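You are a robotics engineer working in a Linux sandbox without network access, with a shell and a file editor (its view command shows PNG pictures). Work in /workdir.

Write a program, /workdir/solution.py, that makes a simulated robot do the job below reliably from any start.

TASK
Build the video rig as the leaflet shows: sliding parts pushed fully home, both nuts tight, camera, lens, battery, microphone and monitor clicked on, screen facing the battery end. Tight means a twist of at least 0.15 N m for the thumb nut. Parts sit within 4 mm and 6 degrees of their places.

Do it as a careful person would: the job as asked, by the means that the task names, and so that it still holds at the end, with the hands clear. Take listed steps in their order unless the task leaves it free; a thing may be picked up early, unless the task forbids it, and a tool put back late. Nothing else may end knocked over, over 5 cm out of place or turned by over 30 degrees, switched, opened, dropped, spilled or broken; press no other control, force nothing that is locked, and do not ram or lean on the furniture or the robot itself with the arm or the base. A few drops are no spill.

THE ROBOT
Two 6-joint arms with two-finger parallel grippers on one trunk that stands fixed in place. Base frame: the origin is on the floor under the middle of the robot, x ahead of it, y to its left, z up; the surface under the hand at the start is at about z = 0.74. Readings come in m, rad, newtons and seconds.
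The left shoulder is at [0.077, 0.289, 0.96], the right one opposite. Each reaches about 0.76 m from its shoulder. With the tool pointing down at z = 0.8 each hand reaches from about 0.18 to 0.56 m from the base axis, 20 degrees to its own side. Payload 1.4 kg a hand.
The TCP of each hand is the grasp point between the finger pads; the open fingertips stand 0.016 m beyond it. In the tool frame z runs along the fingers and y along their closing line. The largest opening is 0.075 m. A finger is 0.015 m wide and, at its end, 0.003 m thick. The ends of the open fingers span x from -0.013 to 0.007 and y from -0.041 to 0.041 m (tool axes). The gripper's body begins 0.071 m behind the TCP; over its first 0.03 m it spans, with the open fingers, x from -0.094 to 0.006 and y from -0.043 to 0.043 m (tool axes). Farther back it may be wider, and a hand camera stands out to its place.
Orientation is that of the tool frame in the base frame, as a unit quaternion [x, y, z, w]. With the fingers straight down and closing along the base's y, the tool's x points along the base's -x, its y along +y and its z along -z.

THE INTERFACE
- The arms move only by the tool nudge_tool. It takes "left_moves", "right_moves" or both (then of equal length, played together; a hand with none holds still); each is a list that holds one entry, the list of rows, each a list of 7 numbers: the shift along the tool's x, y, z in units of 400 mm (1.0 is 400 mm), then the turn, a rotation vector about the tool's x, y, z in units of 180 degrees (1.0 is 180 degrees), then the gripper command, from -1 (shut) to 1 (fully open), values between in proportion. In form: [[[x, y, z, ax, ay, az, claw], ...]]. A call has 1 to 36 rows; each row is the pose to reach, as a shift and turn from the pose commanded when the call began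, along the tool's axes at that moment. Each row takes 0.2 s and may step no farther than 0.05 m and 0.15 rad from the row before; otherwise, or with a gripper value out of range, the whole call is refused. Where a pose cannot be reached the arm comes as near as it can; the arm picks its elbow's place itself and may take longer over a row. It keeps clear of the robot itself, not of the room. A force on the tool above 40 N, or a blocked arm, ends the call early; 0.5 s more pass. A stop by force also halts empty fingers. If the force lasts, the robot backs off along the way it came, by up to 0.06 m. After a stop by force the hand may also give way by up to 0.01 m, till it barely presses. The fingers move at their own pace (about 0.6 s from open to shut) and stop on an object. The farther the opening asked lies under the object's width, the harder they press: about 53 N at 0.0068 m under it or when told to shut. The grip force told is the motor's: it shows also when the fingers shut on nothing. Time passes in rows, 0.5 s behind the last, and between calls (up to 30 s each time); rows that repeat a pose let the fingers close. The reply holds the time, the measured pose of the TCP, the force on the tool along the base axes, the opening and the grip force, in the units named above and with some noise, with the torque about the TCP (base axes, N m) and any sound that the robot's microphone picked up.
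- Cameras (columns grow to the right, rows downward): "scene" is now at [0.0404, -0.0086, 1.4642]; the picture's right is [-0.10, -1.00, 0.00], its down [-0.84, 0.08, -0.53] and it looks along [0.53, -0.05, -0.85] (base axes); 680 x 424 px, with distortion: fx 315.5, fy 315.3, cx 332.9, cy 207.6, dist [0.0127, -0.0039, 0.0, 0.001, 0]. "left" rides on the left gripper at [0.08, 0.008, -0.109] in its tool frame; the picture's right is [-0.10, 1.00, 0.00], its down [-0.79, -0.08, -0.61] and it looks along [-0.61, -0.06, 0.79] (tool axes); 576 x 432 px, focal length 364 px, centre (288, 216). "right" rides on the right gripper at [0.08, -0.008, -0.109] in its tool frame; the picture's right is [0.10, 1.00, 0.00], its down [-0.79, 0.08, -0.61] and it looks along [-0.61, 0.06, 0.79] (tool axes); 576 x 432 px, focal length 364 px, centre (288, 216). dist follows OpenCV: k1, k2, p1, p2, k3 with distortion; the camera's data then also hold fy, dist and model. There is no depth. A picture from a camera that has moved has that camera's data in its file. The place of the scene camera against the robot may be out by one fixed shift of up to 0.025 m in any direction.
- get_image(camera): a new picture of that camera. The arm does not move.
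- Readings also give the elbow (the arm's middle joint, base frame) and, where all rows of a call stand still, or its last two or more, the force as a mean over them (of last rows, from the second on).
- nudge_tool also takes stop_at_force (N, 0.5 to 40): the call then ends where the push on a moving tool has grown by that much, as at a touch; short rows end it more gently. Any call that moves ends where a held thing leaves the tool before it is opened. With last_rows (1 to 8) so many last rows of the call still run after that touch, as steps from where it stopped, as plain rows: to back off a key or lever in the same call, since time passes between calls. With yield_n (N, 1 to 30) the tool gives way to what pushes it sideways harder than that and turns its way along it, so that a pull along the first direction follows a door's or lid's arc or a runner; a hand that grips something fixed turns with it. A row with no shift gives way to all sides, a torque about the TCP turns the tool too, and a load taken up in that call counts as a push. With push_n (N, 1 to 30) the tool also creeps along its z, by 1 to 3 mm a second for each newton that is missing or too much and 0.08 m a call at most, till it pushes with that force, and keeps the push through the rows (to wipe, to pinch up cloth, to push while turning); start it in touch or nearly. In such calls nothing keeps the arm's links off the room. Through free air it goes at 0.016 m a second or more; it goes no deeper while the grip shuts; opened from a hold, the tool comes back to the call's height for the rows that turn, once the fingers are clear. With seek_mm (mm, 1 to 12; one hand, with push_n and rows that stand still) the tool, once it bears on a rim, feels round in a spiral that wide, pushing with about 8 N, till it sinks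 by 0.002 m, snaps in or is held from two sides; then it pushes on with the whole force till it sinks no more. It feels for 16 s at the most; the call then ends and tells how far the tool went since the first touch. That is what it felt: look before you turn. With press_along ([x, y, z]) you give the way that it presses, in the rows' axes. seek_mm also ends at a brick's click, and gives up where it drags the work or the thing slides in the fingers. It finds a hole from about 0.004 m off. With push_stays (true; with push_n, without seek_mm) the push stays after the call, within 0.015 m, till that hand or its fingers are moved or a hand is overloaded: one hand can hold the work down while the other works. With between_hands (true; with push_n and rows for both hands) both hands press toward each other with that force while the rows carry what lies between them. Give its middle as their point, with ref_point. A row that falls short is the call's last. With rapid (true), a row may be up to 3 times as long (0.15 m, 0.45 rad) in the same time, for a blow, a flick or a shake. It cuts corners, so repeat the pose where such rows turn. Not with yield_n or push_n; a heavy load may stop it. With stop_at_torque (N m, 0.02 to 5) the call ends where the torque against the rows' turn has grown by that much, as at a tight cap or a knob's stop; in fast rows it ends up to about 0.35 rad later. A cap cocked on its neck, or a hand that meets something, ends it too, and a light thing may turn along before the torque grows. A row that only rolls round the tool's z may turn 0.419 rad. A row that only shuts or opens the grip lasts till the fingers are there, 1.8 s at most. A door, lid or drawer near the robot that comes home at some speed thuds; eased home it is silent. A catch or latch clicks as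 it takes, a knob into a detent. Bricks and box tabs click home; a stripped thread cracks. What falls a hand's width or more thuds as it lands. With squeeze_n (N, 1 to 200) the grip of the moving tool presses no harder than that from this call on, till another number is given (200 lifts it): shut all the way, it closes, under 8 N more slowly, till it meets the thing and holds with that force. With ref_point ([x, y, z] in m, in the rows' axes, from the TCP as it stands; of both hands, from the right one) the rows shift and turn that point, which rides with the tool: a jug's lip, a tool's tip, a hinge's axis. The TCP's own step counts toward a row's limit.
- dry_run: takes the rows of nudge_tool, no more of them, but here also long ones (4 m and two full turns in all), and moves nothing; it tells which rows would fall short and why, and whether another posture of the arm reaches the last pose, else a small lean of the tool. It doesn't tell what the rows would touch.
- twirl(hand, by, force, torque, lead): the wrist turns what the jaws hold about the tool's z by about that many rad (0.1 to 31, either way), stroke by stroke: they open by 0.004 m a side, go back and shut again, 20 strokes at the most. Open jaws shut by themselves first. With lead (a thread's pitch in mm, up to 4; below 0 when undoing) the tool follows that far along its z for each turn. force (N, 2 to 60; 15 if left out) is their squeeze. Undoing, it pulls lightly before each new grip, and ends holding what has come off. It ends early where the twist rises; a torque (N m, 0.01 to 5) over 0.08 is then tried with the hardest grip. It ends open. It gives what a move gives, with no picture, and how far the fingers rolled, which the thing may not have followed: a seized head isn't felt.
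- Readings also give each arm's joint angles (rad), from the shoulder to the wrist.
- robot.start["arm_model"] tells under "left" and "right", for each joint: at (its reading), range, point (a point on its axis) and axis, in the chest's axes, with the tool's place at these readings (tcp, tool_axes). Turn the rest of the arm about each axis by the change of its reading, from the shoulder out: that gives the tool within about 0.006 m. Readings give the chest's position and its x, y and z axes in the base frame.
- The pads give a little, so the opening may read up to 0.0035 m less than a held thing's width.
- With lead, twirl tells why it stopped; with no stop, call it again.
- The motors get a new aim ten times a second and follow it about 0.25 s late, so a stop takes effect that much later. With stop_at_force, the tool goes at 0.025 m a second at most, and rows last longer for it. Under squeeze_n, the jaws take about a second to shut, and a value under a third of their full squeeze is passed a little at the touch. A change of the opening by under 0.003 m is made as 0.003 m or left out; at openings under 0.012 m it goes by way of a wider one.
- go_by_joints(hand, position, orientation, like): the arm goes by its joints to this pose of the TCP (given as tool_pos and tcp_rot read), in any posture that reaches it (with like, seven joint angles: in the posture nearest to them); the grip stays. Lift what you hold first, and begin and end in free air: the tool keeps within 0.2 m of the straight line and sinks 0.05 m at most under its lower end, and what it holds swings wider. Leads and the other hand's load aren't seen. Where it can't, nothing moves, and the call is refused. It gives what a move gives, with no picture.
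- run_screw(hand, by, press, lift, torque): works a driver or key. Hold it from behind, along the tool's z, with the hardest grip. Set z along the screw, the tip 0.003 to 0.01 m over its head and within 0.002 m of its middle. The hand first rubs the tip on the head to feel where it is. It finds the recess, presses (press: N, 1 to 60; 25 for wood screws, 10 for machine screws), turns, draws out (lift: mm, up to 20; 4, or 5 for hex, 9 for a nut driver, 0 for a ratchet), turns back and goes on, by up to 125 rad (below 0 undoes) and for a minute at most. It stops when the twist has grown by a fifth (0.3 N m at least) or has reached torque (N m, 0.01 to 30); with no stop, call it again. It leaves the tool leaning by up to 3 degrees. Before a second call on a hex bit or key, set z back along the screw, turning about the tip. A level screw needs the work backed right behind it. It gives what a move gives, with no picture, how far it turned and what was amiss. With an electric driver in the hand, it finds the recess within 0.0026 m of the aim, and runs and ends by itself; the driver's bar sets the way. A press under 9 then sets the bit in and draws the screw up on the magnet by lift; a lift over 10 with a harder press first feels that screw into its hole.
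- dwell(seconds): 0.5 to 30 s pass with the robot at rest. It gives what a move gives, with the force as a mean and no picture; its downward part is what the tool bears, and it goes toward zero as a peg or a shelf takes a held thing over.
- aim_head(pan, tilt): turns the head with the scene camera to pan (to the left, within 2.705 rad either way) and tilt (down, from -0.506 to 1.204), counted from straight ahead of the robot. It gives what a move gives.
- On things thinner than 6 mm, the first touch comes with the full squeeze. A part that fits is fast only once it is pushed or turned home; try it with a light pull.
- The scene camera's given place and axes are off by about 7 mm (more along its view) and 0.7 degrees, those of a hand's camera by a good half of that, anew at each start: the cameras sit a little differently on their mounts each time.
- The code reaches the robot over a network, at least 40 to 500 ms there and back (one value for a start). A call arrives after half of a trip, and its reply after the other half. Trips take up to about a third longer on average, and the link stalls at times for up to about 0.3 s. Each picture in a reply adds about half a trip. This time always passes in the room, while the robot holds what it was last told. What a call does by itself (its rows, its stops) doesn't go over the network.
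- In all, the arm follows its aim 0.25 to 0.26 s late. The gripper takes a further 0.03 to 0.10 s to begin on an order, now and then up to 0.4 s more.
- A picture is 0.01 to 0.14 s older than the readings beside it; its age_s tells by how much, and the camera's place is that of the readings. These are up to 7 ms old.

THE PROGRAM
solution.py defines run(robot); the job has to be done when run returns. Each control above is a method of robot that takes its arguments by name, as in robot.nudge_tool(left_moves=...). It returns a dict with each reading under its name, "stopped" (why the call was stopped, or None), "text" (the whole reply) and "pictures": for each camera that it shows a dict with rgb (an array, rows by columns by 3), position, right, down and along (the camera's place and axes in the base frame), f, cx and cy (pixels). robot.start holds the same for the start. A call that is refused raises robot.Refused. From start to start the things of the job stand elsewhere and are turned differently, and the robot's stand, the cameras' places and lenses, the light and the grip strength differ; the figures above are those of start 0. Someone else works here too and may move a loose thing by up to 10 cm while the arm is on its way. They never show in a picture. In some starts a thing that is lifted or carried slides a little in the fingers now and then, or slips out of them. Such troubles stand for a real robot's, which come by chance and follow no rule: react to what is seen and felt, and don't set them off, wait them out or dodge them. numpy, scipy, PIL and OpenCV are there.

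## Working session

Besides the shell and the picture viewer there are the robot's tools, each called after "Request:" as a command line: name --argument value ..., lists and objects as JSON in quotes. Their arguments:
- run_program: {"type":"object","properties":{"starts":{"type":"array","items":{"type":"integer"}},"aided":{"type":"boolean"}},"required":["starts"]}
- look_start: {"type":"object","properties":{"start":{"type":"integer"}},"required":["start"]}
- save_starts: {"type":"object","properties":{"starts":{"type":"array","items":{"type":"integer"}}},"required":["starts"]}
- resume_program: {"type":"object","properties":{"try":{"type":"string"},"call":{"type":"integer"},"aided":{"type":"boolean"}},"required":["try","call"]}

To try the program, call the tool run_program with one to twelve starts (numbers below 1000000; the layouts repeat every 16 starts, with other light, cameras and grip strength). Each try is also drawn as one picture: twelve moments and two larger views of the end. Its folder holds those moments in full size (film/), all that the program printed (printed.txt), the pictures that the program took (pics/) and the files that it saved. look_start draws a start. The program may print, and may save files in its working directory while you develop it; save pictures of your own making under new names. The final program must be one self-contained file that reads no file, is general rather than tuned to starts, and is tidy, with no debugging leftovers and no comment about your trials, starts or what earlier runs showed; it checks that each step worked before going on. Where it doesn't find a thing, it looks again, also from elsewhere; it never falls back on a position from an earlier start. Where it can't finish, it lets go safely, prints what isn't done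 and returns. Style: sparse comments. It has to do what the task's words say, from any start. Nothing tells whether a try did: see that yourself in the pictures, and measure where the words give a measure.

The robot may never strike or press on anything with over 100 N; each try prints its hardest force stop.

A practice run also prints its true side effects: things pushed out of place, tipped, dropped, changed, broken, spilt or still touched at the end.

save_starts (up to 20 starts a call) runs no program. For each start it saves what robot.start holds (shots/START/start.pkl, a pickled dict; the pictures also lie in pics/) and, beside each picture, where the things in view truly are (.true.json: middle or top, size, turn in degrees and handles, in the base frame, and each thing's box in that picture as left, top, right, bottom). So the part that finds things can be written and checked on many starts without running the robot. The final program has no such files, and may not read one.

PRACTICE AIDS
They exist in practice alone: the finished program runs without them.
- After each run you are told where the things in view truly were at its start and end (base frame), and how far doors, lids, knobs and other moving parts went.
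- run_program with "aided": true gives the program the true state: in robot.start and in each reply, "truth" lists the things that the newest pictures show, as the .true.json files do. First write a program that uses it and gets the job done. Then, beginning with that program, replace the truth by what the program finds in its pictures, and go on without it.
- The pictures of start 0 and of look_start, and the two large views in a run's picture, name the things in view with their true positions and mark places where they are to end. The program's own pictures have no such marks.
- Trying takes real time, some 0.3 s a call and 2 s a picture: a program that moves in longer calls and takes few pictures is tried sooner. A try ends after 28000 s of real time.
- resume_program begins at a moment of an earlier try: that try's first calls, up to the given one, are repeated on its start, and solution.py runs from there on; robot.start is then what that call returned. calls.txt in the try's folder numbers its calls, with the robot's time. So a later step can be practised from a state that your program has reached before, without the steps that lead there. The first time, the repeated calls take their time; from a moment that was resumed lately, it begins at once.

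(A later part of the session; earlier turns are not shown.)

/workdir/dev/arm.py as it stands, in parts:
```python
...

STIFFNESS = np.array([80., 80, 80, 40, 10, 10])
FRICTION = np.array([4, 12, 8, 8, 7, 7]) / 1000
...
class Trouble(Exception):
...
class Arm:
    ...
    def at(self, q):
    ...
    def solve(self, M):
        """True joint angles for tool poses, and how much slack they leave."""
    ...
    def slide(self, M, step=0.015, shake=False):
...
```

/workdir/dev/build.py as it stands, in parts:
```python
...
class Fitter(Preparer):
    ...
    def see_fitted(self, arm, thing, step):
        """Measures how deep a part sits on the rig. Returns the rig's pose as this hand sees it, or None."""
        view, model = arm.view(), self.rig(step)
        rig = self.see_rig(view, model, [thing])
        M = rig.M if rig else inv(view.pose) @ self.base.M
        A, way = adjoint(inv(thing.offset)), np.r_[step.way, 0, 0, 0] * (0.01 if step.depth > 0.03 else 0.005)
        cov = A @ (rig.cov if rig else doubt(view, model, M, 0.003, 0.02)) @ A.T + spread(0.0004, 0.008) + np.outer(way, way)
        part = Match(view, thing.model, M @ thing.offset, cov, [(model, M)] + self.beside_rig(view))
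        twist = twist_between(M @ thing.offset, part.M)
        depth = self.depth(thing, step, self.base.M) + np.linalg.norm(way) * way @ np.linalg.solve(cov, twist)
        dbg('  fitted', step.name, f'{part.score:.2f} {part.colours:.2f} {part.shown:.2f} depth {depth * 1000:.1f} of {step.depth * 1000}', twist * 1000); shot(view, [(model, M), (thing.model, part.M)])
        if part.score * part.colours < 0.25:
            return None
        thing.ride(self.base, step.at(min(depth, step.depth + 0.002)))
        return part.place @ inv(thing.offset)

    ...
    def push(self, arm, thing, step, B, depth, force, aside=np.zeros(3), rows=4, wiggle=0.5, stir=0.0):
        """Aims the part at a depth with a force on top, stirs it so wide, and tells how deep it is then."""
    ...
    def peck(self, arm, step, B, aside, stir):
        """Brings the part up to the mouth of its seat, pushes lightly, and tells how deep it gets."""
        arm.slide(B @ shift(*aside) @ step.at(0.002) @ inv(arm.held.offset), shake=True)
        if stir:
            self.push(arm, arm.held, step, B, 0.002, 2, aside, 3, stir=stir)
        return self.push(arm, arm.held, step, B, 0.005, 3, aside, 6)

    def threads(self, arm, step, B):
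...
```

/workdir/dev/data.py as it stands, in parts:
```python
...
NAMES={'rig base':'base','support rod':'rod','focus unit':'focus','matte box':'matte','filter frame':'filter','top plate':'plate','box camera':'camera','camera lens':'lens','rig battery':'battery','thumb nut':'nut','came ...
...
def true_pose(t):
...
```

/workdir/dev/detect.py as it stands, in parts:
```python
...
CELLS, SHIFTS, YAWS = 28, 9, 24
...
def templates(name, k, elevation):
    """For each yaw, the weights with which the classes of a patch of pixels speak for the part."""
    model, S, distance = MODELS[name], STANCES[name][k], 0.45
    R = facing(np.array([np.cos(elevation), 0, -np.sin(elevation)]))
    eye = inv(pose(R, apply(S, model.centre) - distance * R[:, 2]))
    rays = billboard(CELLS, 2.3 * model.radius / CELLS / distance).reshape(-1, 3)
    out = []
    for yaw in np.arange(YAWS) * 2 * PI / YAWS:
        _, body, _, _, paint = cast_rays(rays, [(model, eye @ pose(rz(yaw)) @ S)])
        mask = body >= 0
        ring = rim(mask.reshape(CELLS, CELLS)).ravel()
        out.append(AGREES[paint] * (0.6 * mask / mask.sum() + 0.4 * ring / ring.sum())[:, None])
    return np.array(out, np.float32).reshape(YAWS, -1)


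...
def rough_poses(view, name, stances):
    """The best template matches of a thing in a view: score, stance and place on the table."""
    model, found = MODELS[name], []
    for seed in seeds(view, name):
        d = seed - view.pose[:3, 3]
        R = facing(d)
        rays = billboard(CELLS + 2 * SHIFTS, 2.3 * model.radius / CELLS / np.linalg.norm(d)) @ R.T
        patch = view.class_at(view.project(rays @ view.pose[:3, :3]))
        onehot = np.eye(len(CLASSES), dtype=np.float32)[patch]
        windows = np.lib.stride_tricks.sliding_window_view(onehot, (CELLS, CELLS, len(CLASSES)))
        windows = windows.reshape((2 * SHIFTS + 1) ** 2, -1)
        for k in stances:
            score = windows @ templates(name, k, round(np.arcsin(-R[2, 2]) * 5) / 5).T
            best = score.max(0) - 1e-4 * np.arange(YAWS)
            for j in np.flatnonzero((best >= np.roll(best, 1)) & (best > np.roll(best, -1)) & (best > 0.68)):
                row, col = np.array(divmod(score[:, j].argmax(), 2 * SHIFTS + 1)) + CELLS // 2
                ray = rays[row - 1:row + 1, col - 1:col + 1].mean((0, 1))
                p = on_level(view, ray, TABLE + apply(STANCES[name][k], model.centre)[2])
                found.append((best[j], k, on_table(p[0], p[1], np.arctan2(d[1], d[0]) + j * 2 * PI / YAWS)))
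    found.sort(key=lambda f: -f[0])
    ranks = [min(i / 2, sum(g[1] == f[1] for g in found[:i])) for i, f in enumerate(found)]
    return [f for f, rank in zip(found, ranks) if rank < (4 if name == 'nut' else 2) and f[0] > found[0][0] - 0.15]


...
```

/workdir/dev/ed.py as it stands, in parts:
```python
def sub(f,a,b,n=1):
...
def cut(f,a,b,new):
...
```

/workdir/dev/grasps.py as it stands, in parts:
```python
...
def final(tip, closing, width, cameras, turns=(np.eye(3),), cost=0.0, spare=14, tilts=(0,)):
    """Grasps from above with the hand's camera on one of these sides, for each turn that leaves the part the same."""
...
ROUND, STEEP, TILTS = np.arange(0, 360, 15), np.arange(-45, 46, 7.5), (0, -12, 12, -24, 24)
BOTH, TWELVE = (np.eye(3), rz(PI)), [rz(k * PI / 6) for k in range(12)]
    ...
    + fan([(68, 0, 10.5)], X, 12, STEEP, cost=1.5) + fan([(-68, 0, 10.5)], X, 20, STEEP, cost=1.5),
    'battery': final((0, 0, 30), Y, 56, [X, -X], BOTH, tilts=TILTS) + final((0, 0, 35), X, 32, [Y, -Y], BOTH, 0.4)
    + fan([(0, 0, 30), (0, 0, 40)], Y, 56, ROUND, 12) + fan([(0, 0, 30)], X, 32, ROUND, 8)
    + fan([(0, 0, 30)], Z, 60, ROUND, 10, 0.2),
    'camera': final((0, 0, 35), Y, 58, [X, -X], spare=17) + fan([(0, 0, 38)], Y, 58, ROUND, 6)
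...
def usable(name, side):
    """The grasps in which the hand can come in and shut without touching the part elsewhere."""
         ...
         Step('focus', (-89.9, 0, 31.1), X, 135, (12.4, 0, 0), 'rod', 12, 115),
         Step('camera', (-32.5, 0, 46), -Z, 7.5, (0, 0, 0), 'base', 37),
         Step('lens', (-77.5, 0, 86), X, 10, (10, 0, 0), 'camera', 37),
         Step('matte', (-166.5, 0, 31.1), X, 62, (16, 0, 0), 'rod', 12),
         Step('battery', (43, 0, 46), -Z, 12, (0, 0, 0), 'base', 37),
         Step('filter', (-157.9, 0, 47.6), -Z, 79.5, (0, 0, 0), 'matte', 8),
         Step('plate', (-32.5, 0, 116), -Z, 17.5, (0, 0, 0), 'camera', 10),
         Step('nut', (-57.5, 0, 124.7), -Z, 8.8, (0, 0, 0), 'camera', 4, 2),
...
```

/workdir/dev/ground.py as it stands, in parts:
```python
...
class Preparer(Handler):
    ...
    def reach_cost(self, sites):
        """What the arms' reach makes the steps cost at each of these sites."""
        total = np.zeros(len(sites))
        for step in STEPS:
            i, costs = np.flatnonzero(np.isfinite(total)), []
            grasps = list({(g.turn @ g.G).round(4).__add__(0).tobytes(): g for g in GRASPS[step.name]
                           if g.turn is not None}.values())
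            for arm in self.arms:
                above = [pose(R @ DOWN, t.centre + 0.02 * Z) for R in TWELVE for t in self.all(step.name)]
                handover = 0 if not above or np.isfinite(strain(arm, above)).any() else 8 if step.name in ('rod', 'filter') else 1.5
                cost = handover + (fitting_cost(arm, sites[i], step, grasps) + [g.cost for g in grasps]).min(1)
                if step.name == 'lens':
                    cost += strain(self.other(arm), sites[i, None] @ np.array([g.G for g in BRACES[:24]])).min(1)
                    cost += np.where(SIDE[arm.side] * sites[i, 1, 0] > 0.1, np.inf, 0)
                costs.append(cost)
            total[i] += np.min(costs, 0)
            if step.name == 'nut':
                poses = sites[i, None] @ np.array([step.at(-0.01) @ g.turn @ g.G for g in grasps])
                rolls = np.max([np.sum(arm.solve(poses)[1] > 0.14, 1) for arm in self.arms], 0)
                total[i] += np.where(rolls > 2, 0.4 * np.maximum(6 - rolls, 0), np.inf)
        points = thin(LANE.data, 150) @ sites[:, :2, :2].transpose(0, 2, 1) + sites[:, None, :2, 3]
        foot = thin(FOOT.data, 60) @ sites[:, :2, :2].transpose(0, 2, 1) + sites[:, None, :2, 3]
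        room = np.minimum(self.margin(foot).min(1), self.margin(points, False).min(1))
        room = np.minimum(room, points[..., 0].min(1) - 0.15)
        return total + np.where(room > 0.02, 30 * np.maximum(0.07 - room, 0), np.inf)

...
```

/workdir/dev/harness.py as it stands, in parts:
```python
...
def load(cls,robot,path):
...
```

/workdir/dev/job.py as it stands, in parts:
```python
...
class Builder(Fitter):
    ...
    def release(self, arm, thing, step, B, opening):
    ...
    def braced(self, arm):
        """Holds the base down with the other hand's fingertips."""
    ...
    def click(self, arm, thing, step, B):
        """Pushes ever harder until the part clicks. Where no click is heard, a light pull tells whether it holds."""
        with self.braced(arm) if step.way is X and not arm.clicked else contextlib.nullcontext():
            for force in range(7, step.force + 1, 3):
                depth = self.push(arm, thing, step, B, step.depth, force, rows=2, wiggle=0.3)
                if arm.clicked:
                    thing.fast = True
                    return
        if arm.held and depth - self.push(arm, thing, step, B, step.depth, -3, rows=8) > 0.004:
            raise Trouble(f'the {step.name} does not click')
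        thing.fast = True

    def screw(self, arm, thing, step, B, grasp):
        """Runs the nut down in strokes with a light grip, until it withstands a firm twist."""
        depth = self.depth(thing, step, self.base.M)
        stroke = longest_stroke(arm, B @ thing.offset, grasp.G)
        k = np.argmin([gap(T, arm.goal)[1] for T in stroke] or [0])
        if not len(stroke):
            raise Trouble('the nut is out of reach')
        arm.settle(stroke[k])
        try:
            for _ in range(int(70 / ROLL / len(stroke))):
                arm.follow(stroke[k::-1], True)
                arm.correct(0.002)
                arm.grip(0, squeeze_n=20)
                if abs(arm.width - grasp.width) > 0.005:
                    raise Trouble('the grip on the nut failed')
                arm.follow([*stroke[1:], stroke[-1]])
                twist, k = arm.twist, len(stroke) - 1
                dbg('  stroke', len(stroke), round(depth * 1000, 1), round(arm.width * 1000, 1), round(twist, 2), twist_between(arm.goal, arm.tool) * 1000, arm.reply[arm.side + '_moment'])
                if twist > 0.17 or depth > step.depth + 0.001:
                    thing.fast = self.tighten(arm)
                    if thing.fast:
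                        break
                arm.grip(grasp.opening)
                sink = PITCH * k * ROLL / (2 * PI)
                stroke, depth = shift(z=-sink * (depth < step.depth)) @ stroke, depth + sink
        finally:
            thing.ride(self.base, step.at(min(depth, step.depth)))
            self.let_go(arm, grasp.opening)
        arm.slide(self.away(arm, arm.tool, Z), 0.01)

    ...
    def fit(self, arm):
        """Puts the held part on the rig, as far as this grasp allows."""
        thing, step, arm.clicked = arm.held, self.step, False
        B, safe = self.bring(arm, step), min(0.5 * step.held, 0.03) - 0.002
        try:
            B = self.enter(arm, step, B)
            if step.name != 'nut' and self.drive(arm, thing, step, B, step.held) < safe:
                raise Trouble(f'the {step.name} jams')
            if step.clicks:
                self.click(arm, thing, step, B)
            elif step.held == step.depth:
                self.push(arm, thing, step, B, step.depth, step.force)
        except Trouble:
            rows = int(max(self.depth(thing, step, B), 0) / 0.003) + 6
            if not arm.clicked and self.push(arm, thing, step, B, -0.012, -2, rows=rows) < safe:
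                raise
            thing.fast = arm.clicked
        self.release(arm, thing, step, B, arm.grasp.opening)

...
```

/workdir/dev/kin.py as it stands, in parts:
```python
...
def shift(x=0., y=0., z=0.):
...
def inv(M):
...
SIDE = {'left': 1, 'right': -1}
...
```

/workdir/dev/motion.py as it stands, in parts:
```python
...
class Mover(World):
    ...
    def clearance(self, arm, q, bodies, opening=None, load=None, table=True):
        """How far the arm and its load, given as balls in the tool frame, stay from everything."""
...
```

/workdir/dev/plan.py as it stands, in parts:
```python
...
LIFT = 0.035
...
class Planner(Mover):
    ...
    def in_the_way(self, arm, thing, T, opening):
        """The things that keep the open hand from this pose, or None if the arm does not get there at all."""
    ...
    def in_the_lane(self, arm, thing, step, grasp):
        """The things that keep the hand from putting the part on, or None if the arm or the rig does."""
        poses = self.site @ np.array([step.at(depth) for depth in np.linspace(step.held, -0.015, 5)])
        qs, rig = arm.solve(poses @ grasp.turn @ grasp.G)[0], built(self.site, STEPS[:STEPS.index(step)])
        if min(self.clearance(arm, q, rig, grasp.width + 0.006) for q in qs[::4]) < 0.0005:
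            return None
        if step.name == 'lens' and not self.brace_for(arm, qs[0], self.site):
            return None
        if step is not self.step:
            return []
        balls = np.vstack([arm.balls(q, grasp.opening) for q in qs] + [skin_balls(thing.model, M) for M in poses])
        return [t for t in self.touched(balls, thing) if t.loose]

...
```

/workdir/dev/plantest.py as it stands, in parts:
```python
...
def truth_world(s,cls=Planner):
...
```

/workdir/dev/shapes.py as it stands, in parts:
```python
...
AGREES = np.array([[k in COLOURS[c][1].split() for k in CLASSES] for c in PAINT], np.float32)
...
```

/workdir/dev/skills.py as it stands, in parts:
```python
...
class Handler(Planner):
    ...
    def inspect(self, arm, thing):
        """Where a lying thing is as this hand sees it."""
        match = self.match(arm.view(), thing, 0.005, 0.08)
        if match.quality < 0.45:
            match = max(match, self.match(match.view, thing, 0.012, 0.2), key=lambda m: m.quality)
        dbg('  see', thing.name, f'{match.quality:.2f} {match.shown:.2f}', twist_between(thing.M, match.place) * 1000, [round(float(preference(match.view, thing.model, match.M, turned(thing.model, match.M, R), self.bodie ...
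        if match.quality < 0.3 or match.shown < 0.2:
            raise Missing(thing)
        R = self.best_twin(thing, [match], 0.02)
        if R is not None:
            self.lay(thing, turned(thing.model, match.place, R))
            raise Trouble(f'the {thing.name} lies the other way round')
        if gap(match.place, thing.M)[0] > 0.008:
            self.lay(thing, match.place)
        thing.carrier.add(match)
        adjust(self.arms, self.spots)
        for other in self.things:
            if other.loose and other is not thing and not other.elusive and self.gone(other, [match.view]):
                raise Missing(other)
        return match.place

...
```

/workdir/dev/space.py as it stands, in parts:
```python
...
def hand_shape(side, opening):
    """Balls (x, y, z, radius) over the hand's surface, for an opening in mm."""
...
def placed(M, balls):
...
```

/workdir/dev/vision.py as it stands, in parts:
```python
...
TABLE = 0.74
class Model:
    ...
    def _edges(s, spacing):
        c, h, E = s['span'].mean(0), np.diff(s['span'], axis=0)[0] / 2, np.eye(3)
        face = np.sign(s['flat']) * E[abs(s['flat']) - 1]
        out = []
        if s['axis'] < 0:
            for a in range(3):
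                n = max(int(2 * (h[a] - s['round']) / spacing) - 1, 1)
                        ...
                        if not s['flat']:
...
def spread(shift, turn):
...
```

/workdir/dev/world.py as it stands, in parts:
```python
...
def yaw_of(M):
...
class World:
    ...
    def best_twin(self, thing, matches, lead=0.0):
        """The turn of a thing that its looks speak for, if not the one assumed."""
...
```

```bash
cd /workdir; cat > dev/tr.py <<'E'
import sys,pickle,glob; sys.path.insert(0,'/workdir/dev')
from data import *
np.set_printoptions(precision=1,suppress=True)
def stream(run):
    f=open(glob.glob(f'/workdir/runs/{run}/truth.pkl')[0],'rb')
    while True:
        try: yield pickle.load(f)
        except EOFError: return
if __name__=='__main__':
    # tr.py RUN name from to : pose in the base's frame whenever it changes
    B=None; seen=set()
    for n,T in stream(sys.argv[1]):
        for t in T:
            if t['name']=='rig base': B=true_pose(t)[1]
        for t in T:
            k=(tuple(t['centre']),round(t['yaw']))
            if NAMES.get(t['name'])==sys.argv[2] and int(sys.argv[3])<=n<=int(sys.argv[4]) and k not in seen:
                seen.add(k); print(n,(inv(B)@true_pose(t)[1])[:3,3]*1000 if len(sys.argv)<6 else np.array(t['centre'])*1000,t['yaw'],t['tilt'],end='; ')
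E
python dev/tr.py 037_start11 nut 1080 1500; echo;  python dev/tr.py 037_start11 matte 520 1500; echo; awk '$1>=1300 && $1<=1357' runs/037_start11/log.txt | grep -E "stroke|tighten" | tail -9 | cut -c1-112 | tr -s ' '; python dev/mont.py /tmp/b.png 3 0.4 0 runs/037_start11/ov08{1,3,7}.jpg
```

```text
1080 [-58.1  -0.4 132. ] -163.0 0; 1114 [-58.1  -0.4 131. ] 55.0 0; 1118 [-58.1  -0.4 131. ] -88.0 0; 1121 [-58.1  -0.4 131. ] -89.0 0; 1122 [-58.1  -0.4 131. ] 126.0 0; 1126 [-58.1  -0.4 130. ] -16.0 0; 1130 [-58.1  -0.4 130. ] -152.0 0; 1134 [-58.1  -0.4 130. ] 74.0 0; 1138 [-58.1  -0.4 129. ] -61.0 0; 1142 [-58.1  -0.4 129. ] 164.0 0; 1146 [-58.1  -0.4 128. ] 29.0 0; 1150 [-58.1  -0.4 128. ] -106.0 0; 1155 [-58.1  -0.4 128. ] 119.0 0; 1159 [-58.1  -0.4 127. ] -16.0 0; 1163 [-58.1  -0.4 127. ] -151.0 0; 1167 [-58.1  -0.4 127. ] 74.0 0; 1171 [-58.1  -0.4 126. ] -61.0 0; 1175 [-58.1  -0.4 126. ] -104.0 0; 1177 [-58.1  -0.4 126. ] -105.0 0; 1179 [-58.1  -0.4 126. ] -106.0 0; 1191 [-58.1  -0.4 126. ] -107.0 0; 1203 [-58.1  -0.4 126. ] -108.0 0; 1215 [322.1  -8.7  -0. ] -173.0 0; 1240 [321.2  -9.2  -0. ] -175.0 0; 1241 [322.1  -6.5 109.9] -175.0 0; 1243 [376.5 126.7  96.9] 33.0 12; 1244 [409.1 128.8  35. ] 9.0 2; 1247 [407.3 127.9   3. ] 9.0 2; 1248 [410.9 127.4  -0. ] 9.0 1; 1250 [410. 127.  -0.] 9.0 0; 1259 [410.1 124.8  -0. ] 8.0 0; 1260 [411.4 124.3  34. ] 8.0 0; 1262 [ -2.7   0.9 156. ] 11.0 1; 1264 [ -5.4   1.7 155. ] 11.0 1; 1265 [ -4.4  -6.7 142. ] 11.0 1; 1267 [ -6.7  -6.8 135. ] 11.0 0; 1269 [ -5.3  -7.2 137. ] 11.0 1; 1270 [ -6.7  -0.1 140. ] 11.0 0; 1271 [ -6.7  -0.1 135. ] 11.0 0; 1272 [ -7.6  -0.5 132. ] 8.0 0; 1273 [ -7.6  -0.5 132. ] 9.0 0; 1274 [ -7.6  -0.5 132. ] -60.0 0; 1275 [ -7.6  -0.5 132. ] -61.0 0; 1287 [ -7.6  -0.5 131. ] 156.0 0; 1292 [ -7.6  -0.5 131.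 ] 21.0 0; 1296 [ -7.6  -0.5 131. ] -114.0 0; 1300 [ -7.6  -0.5 130. ] 111.0 0; 1304 [ -7.6  -0.5 130. ] -24.0 0; 1308 [ -7.6  -0.5 130. ] -159.0 0; 1312 [ -7.6  -0.5 129. ] 66.0 0; 1316 [ -7.6  -0.5 129. ] -70.0 0; 1319 [ -7.6  -0.5 129. ] -69.0 0; 1320 [ -7.6  -0.5 128. ] 156.0 0; 1324 [ -7.6  -0.5 128. ] 21.0 0; 1329 [ -7.6  -0.5 128. ] -114.0 0; 1333 [ -7.6  -0.5 127. ] 111.0 0; 1337 [ -7.6  -0.5 127. ] -24.0 0; 1341 [ -7.6  -0.5 127. ] -159.0 0; 1345 [ -7.6  -0.5 126. ] 66.0 0; 1348 [ -7.6  -0.5 126. ] 67.0 0; 1349 [ -7.6  -0.5 126. ] -8.0 0; 1351 [ -7.6  -0.5 126. ] -9.0 0; 
520 [-227.2    0.5   28.5] -120.0 0; 521 [-212.1    2.3   32.4] -120.0 3; 522 [-205.8    1.3   30.5] -120.0 4; 523 [-172.1    1.1   29.5] -120.0 2; 524 [-168.5    0.8   30.5] -120.0 1; 526 [-169.9    1.2   30.5] -120.0 0; 528 [-169.9    1.2   29.5] -120.0 1; 764 [-170.8    0.7   29.5] -120.0 1; 945 [-170.8    0.6   29.5] -121.0 1; 949 [-171.6    0.2   29.5] -120.0 1; 951 [-171.6    0.2   28.5] -120.0 1; 976 [-168.5    0.8   29.5] -120.0 0; 983 [-169.5   -0.9   29.5] -118.0 1; 991 [-168.2   -1.3   29.5] -117.0 1; 992 [-168.6   -0.5   29.5] -118.0 1; 1036 [-169.5   -0.9   29.5] -117.0 1; 
1329 stroke 19 7.5 19.5 0.11 [ 0.7 -1. 1.9 7.6 6. -13.9] [-0.01, 0.02, 0.0]
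1333 stroke 19 7.9 19.5 0.11 [ -0. -0.5 1.1 5.2 -0.2 -14.5] [0.15, 0.06, 0.03]
1337 stroke 19 8.3 19.5 0.09 [ 0.7 -0.3 1.1 6. 0.6 -14.2] [0.04, 0.0, 0.13]
1341 stroke 19 8.7 19.5 0.14 [ -0.5 -0.7 1.6 6.9 1.7 -16.8] [-0.04, 0.05, 0.06]
1345 stroke 19 9.1 19.5 0.14 [ 0.5 -0.6 0.9 7.5 6.5 -17.4] [0.03, 0.05, 0.01]
1349 stroke 19 9.5 20.5 0.39 [ 2.9 -0.9 0.9 4.5 8.6 -46.6] [0.15, -0.07, 0.28]
1351 tighten 0.45 [ 0.1 0.1 -0.2 -0.2 -0.3 2.9] [0.03, -0.07, 0.33] 20.2
1352 tighten 0.41 [ 0.1 -0.4 0.3 1.2 2.3 8.7] [-0.13, 0.06, 0.44] 20.2
1353 tighten 0.43 [ 0. 0.3 -0.1 -0.8 0.4 6.2] [0.15, -0.07, 0.36] 20.2
```

View /tmp/b.png

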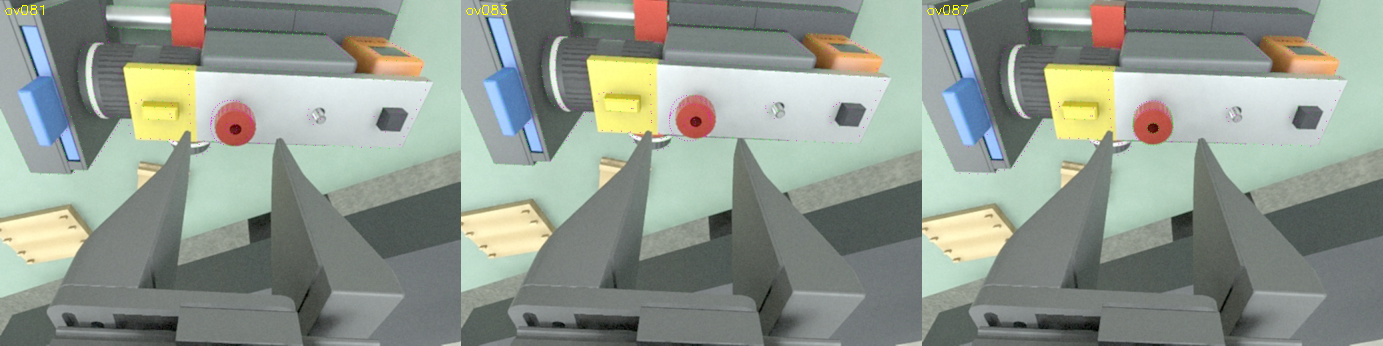

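```bash
cd /workdir/dev; python - <<'E'
from ed import *
sub('arm.py',"[80., 80, 80, 40, 10, 10]","[80., 80, 80, 12, 10, 10]")
for a,b in [("(-32.5, 0, 46), -Z, 7.5","(-32.5, 0, 47), -Z, 6.5"),("(-77.5, 0, 86), X, 10,","(-78.7, 0, 87), X, 8.8,"),("(-166.5, 0, 31.1), X, 62","(-168.3, 0, 30.3), X, 60.2"),("(43, 0, 46), -Z, 12","(43, 0, 46.7), -Z, 11.3"),("(-157.9, 0, 47.6)","(-160.2, 0, 46.7)"),("(-32.5, 0, 116)","(-32.5, 0, 117.1)")]: sub('grasps.py',a,b)
sub('grasps.py',"124.7","125.8",4)
sub('grasps.py',"final((0, 0, 30), Y, 56, [X, -X], BOTH, tilts=TILTS) + final((0, 0, 35), X, 32, [Y, -Y], BOTH, 0.4)\n","final((0, 0, 30), Y, 56, [X, -X], BOTH, tilts=TILTS) + final((0, 0, 35), X, 32, [Y, -Y], BOTH, 0.4)\n    + final((4, 0, 42), Y, 56, [X], BOTH, 0.3)\n")
sub('plan.py',"if min(self.clearance(arm, q, rig, grasp.width + 0.006) for q in qs[::4]) < 0.0005:","if min(self.clearance(arm, q, rig, grasp.width + more) for q in qs[::4] for more in (-0.004, 0.006)) < 0.0005:")
sub('skills.py',"self.best_twin(thing, [match], 0.02)","self.best_twin(thing, [match], 0.033 if thing.name == 'battery' else 0.02)")
sub('job.py',"squeeze_n=20)","squeeze_n=15)")
cut('job.py','''        """Pushes ever harder until''',"    def screw",'''        """Pushes ever harder until the part clicks."""
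        with self.braced(arm) if step.way is X and not arm.clicked else contextlib.nullcontext():
            for force in range(7, step.force + 1, 3):
                self.push(arm, thing, step, B, step.depth, force, rows=2, wiggle=0.3)
                if arm.clicked:
                    break
        if arm.held and not arm.clicked:
            raise Trouble(f'the {step.name} does not click')
        thing.fast = True

''')
cut('job.py',"            rows = int(max(self.depth","        self.release(arm, thing, step, B, arm.grasp.opening)","""            depth = max(self.depth(thing, step, B), 0)
            if not arm.clicked and self.push(arm, thing, step, B, -0.012, -2, rows=int(depth / 0.003) + 6) < safe:
                raise
            # What withstands that pull in its place is fast, though no click was heard.
            thing.fast = arm.clicked or step.clicks and depth > step.depth - 0.002
""")
cut('build.py',"        arm.slide(B @ shift(*aside) @ step.at(0.002)","        return self.push(arm, arm.held, step, B, 0.005","""        arm.slide(B @ shift(*aside) @ step.at(0.002) @ inv(arm.held.offset), shake=True)
        if stir:
            depth = np.clip(self.depth(arm.held, step, B), 0, 0.002)
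            self.push(arm, arm.held, step, B, depth, 2.3, aside, 3, stir=stir)
""")
sub('build.py',"spread(0.0004, 0.008) + np.outer(way, way)","spread(0.0007, 0.008) + np.outer(way, way)")
sub('ground.py',"cost += np.where(SIDE[arm.side] * sites[i, 1, 0] > 0.1, np.inf, 0)","""outward = sites[i, :2, 3] - 0.12 * sites[i, :2, 0] - (0.06, 0.3 * SIDE[arm.side])
                    cost += np.where(np.sum(outward * sites[i, :2, 0], 1) < -0.08, np.inf, 0)""")
sub('detect.py',"""        out.append(AGREES[paint] * (0.6 * mask / mask.sum() + 0.4 * ring / ring.sum())[:, None])
    return np.array(out, np.float32).reshape(YAWS, -1)""","""        paints.append(paint)
        weights.append(0.6 * mask / mask.sum() + 0.4 * ring / ring.sum())
    return np.array(paints, np.uint8), np.array(weights, np.float32)[..., None]""")
sub('detect.py',"    out = []\n","    paints, weights = [], []\n")
sub('detect.py',"For each yaw, the weights with which the classes of a patch of pixels speak for the part.","For each yaw, the paints of a patch of pixels and the weights with which they speak for the part.")
sub('detect.py',"            score = windows @ templates(name, k, round(np.arcsin(-R[2, 2]) * 5) / 5).T","""            paints, weights = templates(name, k, round(np.arcsin(-R[2, 2]) * 5) / 5)
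            score = windows @ (AGREES[paints] * weights).reshape(YAWS, -1).T""")
E
grep -n "cached_property" -A2 vision.py | grep def; cat > /tmp/h.py <<'E'
from sitetest import *
import collections
def why(w,t):
    out=collections.Counter(); best=[]
    for arm in w.arms:
        for g in usable(t.name,arm.side):
            T_=t.M@g.entry; b=placed(T_,hand_shape(arm.side,round(1000*g.opening)))
            if (b[:,2]-1.4*b[:,3]).min()<TABLE+.0012 or T_[2,2]>-0.2: continue
            r=min(arm.solve(T_)[1],arm.solve(shift(z=LIFT)@T_)[1])
            if r<=0.03: out[arm.side[0]+' reach']+=1; best.append(round(float(r),2)); continue
            f=w.in_the_way(arm,t,T_,g.opening); out[arm.side[0]+' '+str(f and [x.name for x in f])]+=1
    print(t.name,t.centre*1000,round(np.degrees(yaw_of(t.M))),t.M[2,:3],dict(out),sorted(best)[-2:])
for s,n in ((0,'filter'),(0,'nut'),(8,'monitor'),(13,'nut'),(14,'lens'),(15,'camera')):
    w=truth_world(s,T); print(s)
    for t in w.all(n): why(w,t)
E
export OMP_NUM_THREADS=1 OPENBLAS_NUM_THREADS=1; cp /tmp/h.py why.py; python why.py
```

```text
181-    def classes(self):
0
filter [669.  473.  794.9] -90 [0. 0. 1.] {'l reach': 73, 'l []': 1, 'r reach': 74} [-0.77, 0.01]
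0
nut [ 365. -353.  748.] -66 [0. 0. 1.] {'l reach': 216, 'r reach': 74, 'r []': 137, "r ['battery']": 3, 'r None': 2} [0.02, 0.02]
nut [660. -45. 748.] -89 [0. 0. 1.] {'l reach': 216, 'r reach': 214, 'r []': 1, "r ['mic']": 1} [-0.67, -0.35]
8
monitor [ 349.  -489.   752.5] 71 [ 1.   0.  -0.1] {'l reach': 33, 'r []': 18, "r ['plate']": 2, 'r None': 4, 'r reach': 9} [-0.65, 0.02]
13
nut [561.  44. 748.] -102 [0. 0. 1.] {'l reach': 208, "l ['base']": 4, 'l []': 4, 'r reach': 210, "r ['mic']": 1, "r ['base']": 2, 'r []': 3} [-0.18, -0.17]
nut [236. -94. 748.] 140 [0. 0. 1.] {'l []': 89, 'l None': 45, 'l reach': 80, "l ['base']": 1, "l ['lens']": 1, 'r []': 97, 'r reach': 61, 'r None': 58} [0.02, 0.02]
14
lens [194.  47. 770.] -89 [0. 0. 1.] {'l None': 15, 'l reach': 13, 'r reach': 18, 'r None': 10} [-0.19, -0.03]
15
camera [ 217. -305.  769.] 95 [0. 1. 0.] {'l None': 2, 'l reach': 30, 'r reach': 7, 'r None': 25} [0.0, 0.02]
```

```bash
cd /workdir; wc -l dev/*.py; cat solution.py | head -30; ls runs | tail -20
```

```text
## ctx 6: rod looked thin (mirrors table) -> swell nuisance in Fit. Entry: go by POSITION to contact first (force feed-forward drifts sideways in free air), then 2 N + 8 mm stir: captures 4-5 mm. seek_mm drifts 15 mm: don't use. Flex ~0.5 mm/N horizontally.
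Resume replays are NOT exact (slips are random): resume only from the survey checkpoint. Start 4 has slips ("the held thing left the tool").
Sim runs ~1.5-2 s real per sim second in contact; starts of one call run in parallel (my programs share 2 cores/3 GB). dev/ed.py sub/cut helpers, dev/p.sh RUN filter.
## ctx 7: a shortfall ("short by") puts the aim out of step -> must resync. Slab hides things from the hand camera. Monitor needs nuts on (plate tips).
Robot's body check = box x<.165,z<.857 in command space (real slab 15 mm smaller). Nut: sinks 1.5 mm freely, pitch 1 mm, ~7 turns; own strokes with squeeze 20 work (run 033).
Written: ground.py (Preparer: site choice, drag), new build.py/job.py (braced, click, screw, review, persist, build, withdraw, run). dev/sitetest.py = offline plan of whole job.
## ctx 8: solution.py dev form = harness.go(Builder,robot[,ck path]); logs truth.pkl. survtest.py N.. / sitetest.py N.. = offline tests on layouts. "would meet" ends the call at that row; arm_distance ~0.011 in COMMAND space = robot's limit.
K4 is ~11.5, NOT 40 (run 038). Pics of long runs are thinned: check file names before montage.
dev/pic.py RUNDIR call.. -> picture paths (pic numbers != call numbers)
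   236 dev/arm.py
   194 dev/build.py
    27 dev/colstat.py
    27 dev/crops.py
    49 dev/data.py
   144 dev/detect.py
    24 dev/dettest.py
     4 dev/ed.py
    69 dev/explore.py
    57 dev/geom.py
   147 dev/grasps.py
   129 dev/ground.py
    79 dev/hand.py
    16 dev/handview.py
    65 dev/harness.py
   274 dev/job.py
   160 dev/kin.py
    37 dev/kinfit.py
    12 dev/kinfit0.py
    48 dev/models.py
    16 dev/mont.py
   168 dev/motion.py
     8 dev/pic.py
    30 dev/pickviews.py
   188 dev/plan.py
    24 dev/plantest.py
    35 dev/sdata.py
    49 dev/shapes.py
    27 dev/sitetest.py
   155 dev/skills.py
    68 dev/space.py
    27 dev/survtest.py
    21 dev/topview.py
    18 dev/tr.py
   378 dev/vision.py
    15 dev/why.py
   270 dev/world.py
  3295 total
import sys; sys.path.insert(0,'/workdir/dev')
from harness import *
from job import *
def run(robot):
    w,s=begin(Builder,robot); a=w.arms[0]; L=[]
    a.opening=0; T=pose(DOWN,(0.34,0.15,0.762)); a.slide(T,0.03,True); r=unit(np.array([0.28,-0.15,0])); t=np.cross(Z,r)
    for F in [-5*Z,-15*Z,-25*Z]+[-28*Z+f*r for f in (5,10,15,20,10,0,-5,-10,-15,0)]+[-28*Z+f*t for f in (7,14,0)]+[0*Z]:
        try: a.lean(T,F,0.016*Z,3,0.3); a.send([a.aim]*3)
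        except Trouble as e: print(e); break
        L.append((F,a.aim,a.read,a.force,np.array(a.reply['left_moment'])))
    pickle.dump(L,open('L.pkl','wb'))
034_start7
035_start14
035_start40
035_start41
035_start42
035_start43
035_start44
035_start45
035_start47
036_start10
036_start12
036_start8
036_start9
037_start10
037_start11
037_start12
037_start2
037_start7
037_start9
038_start2
```

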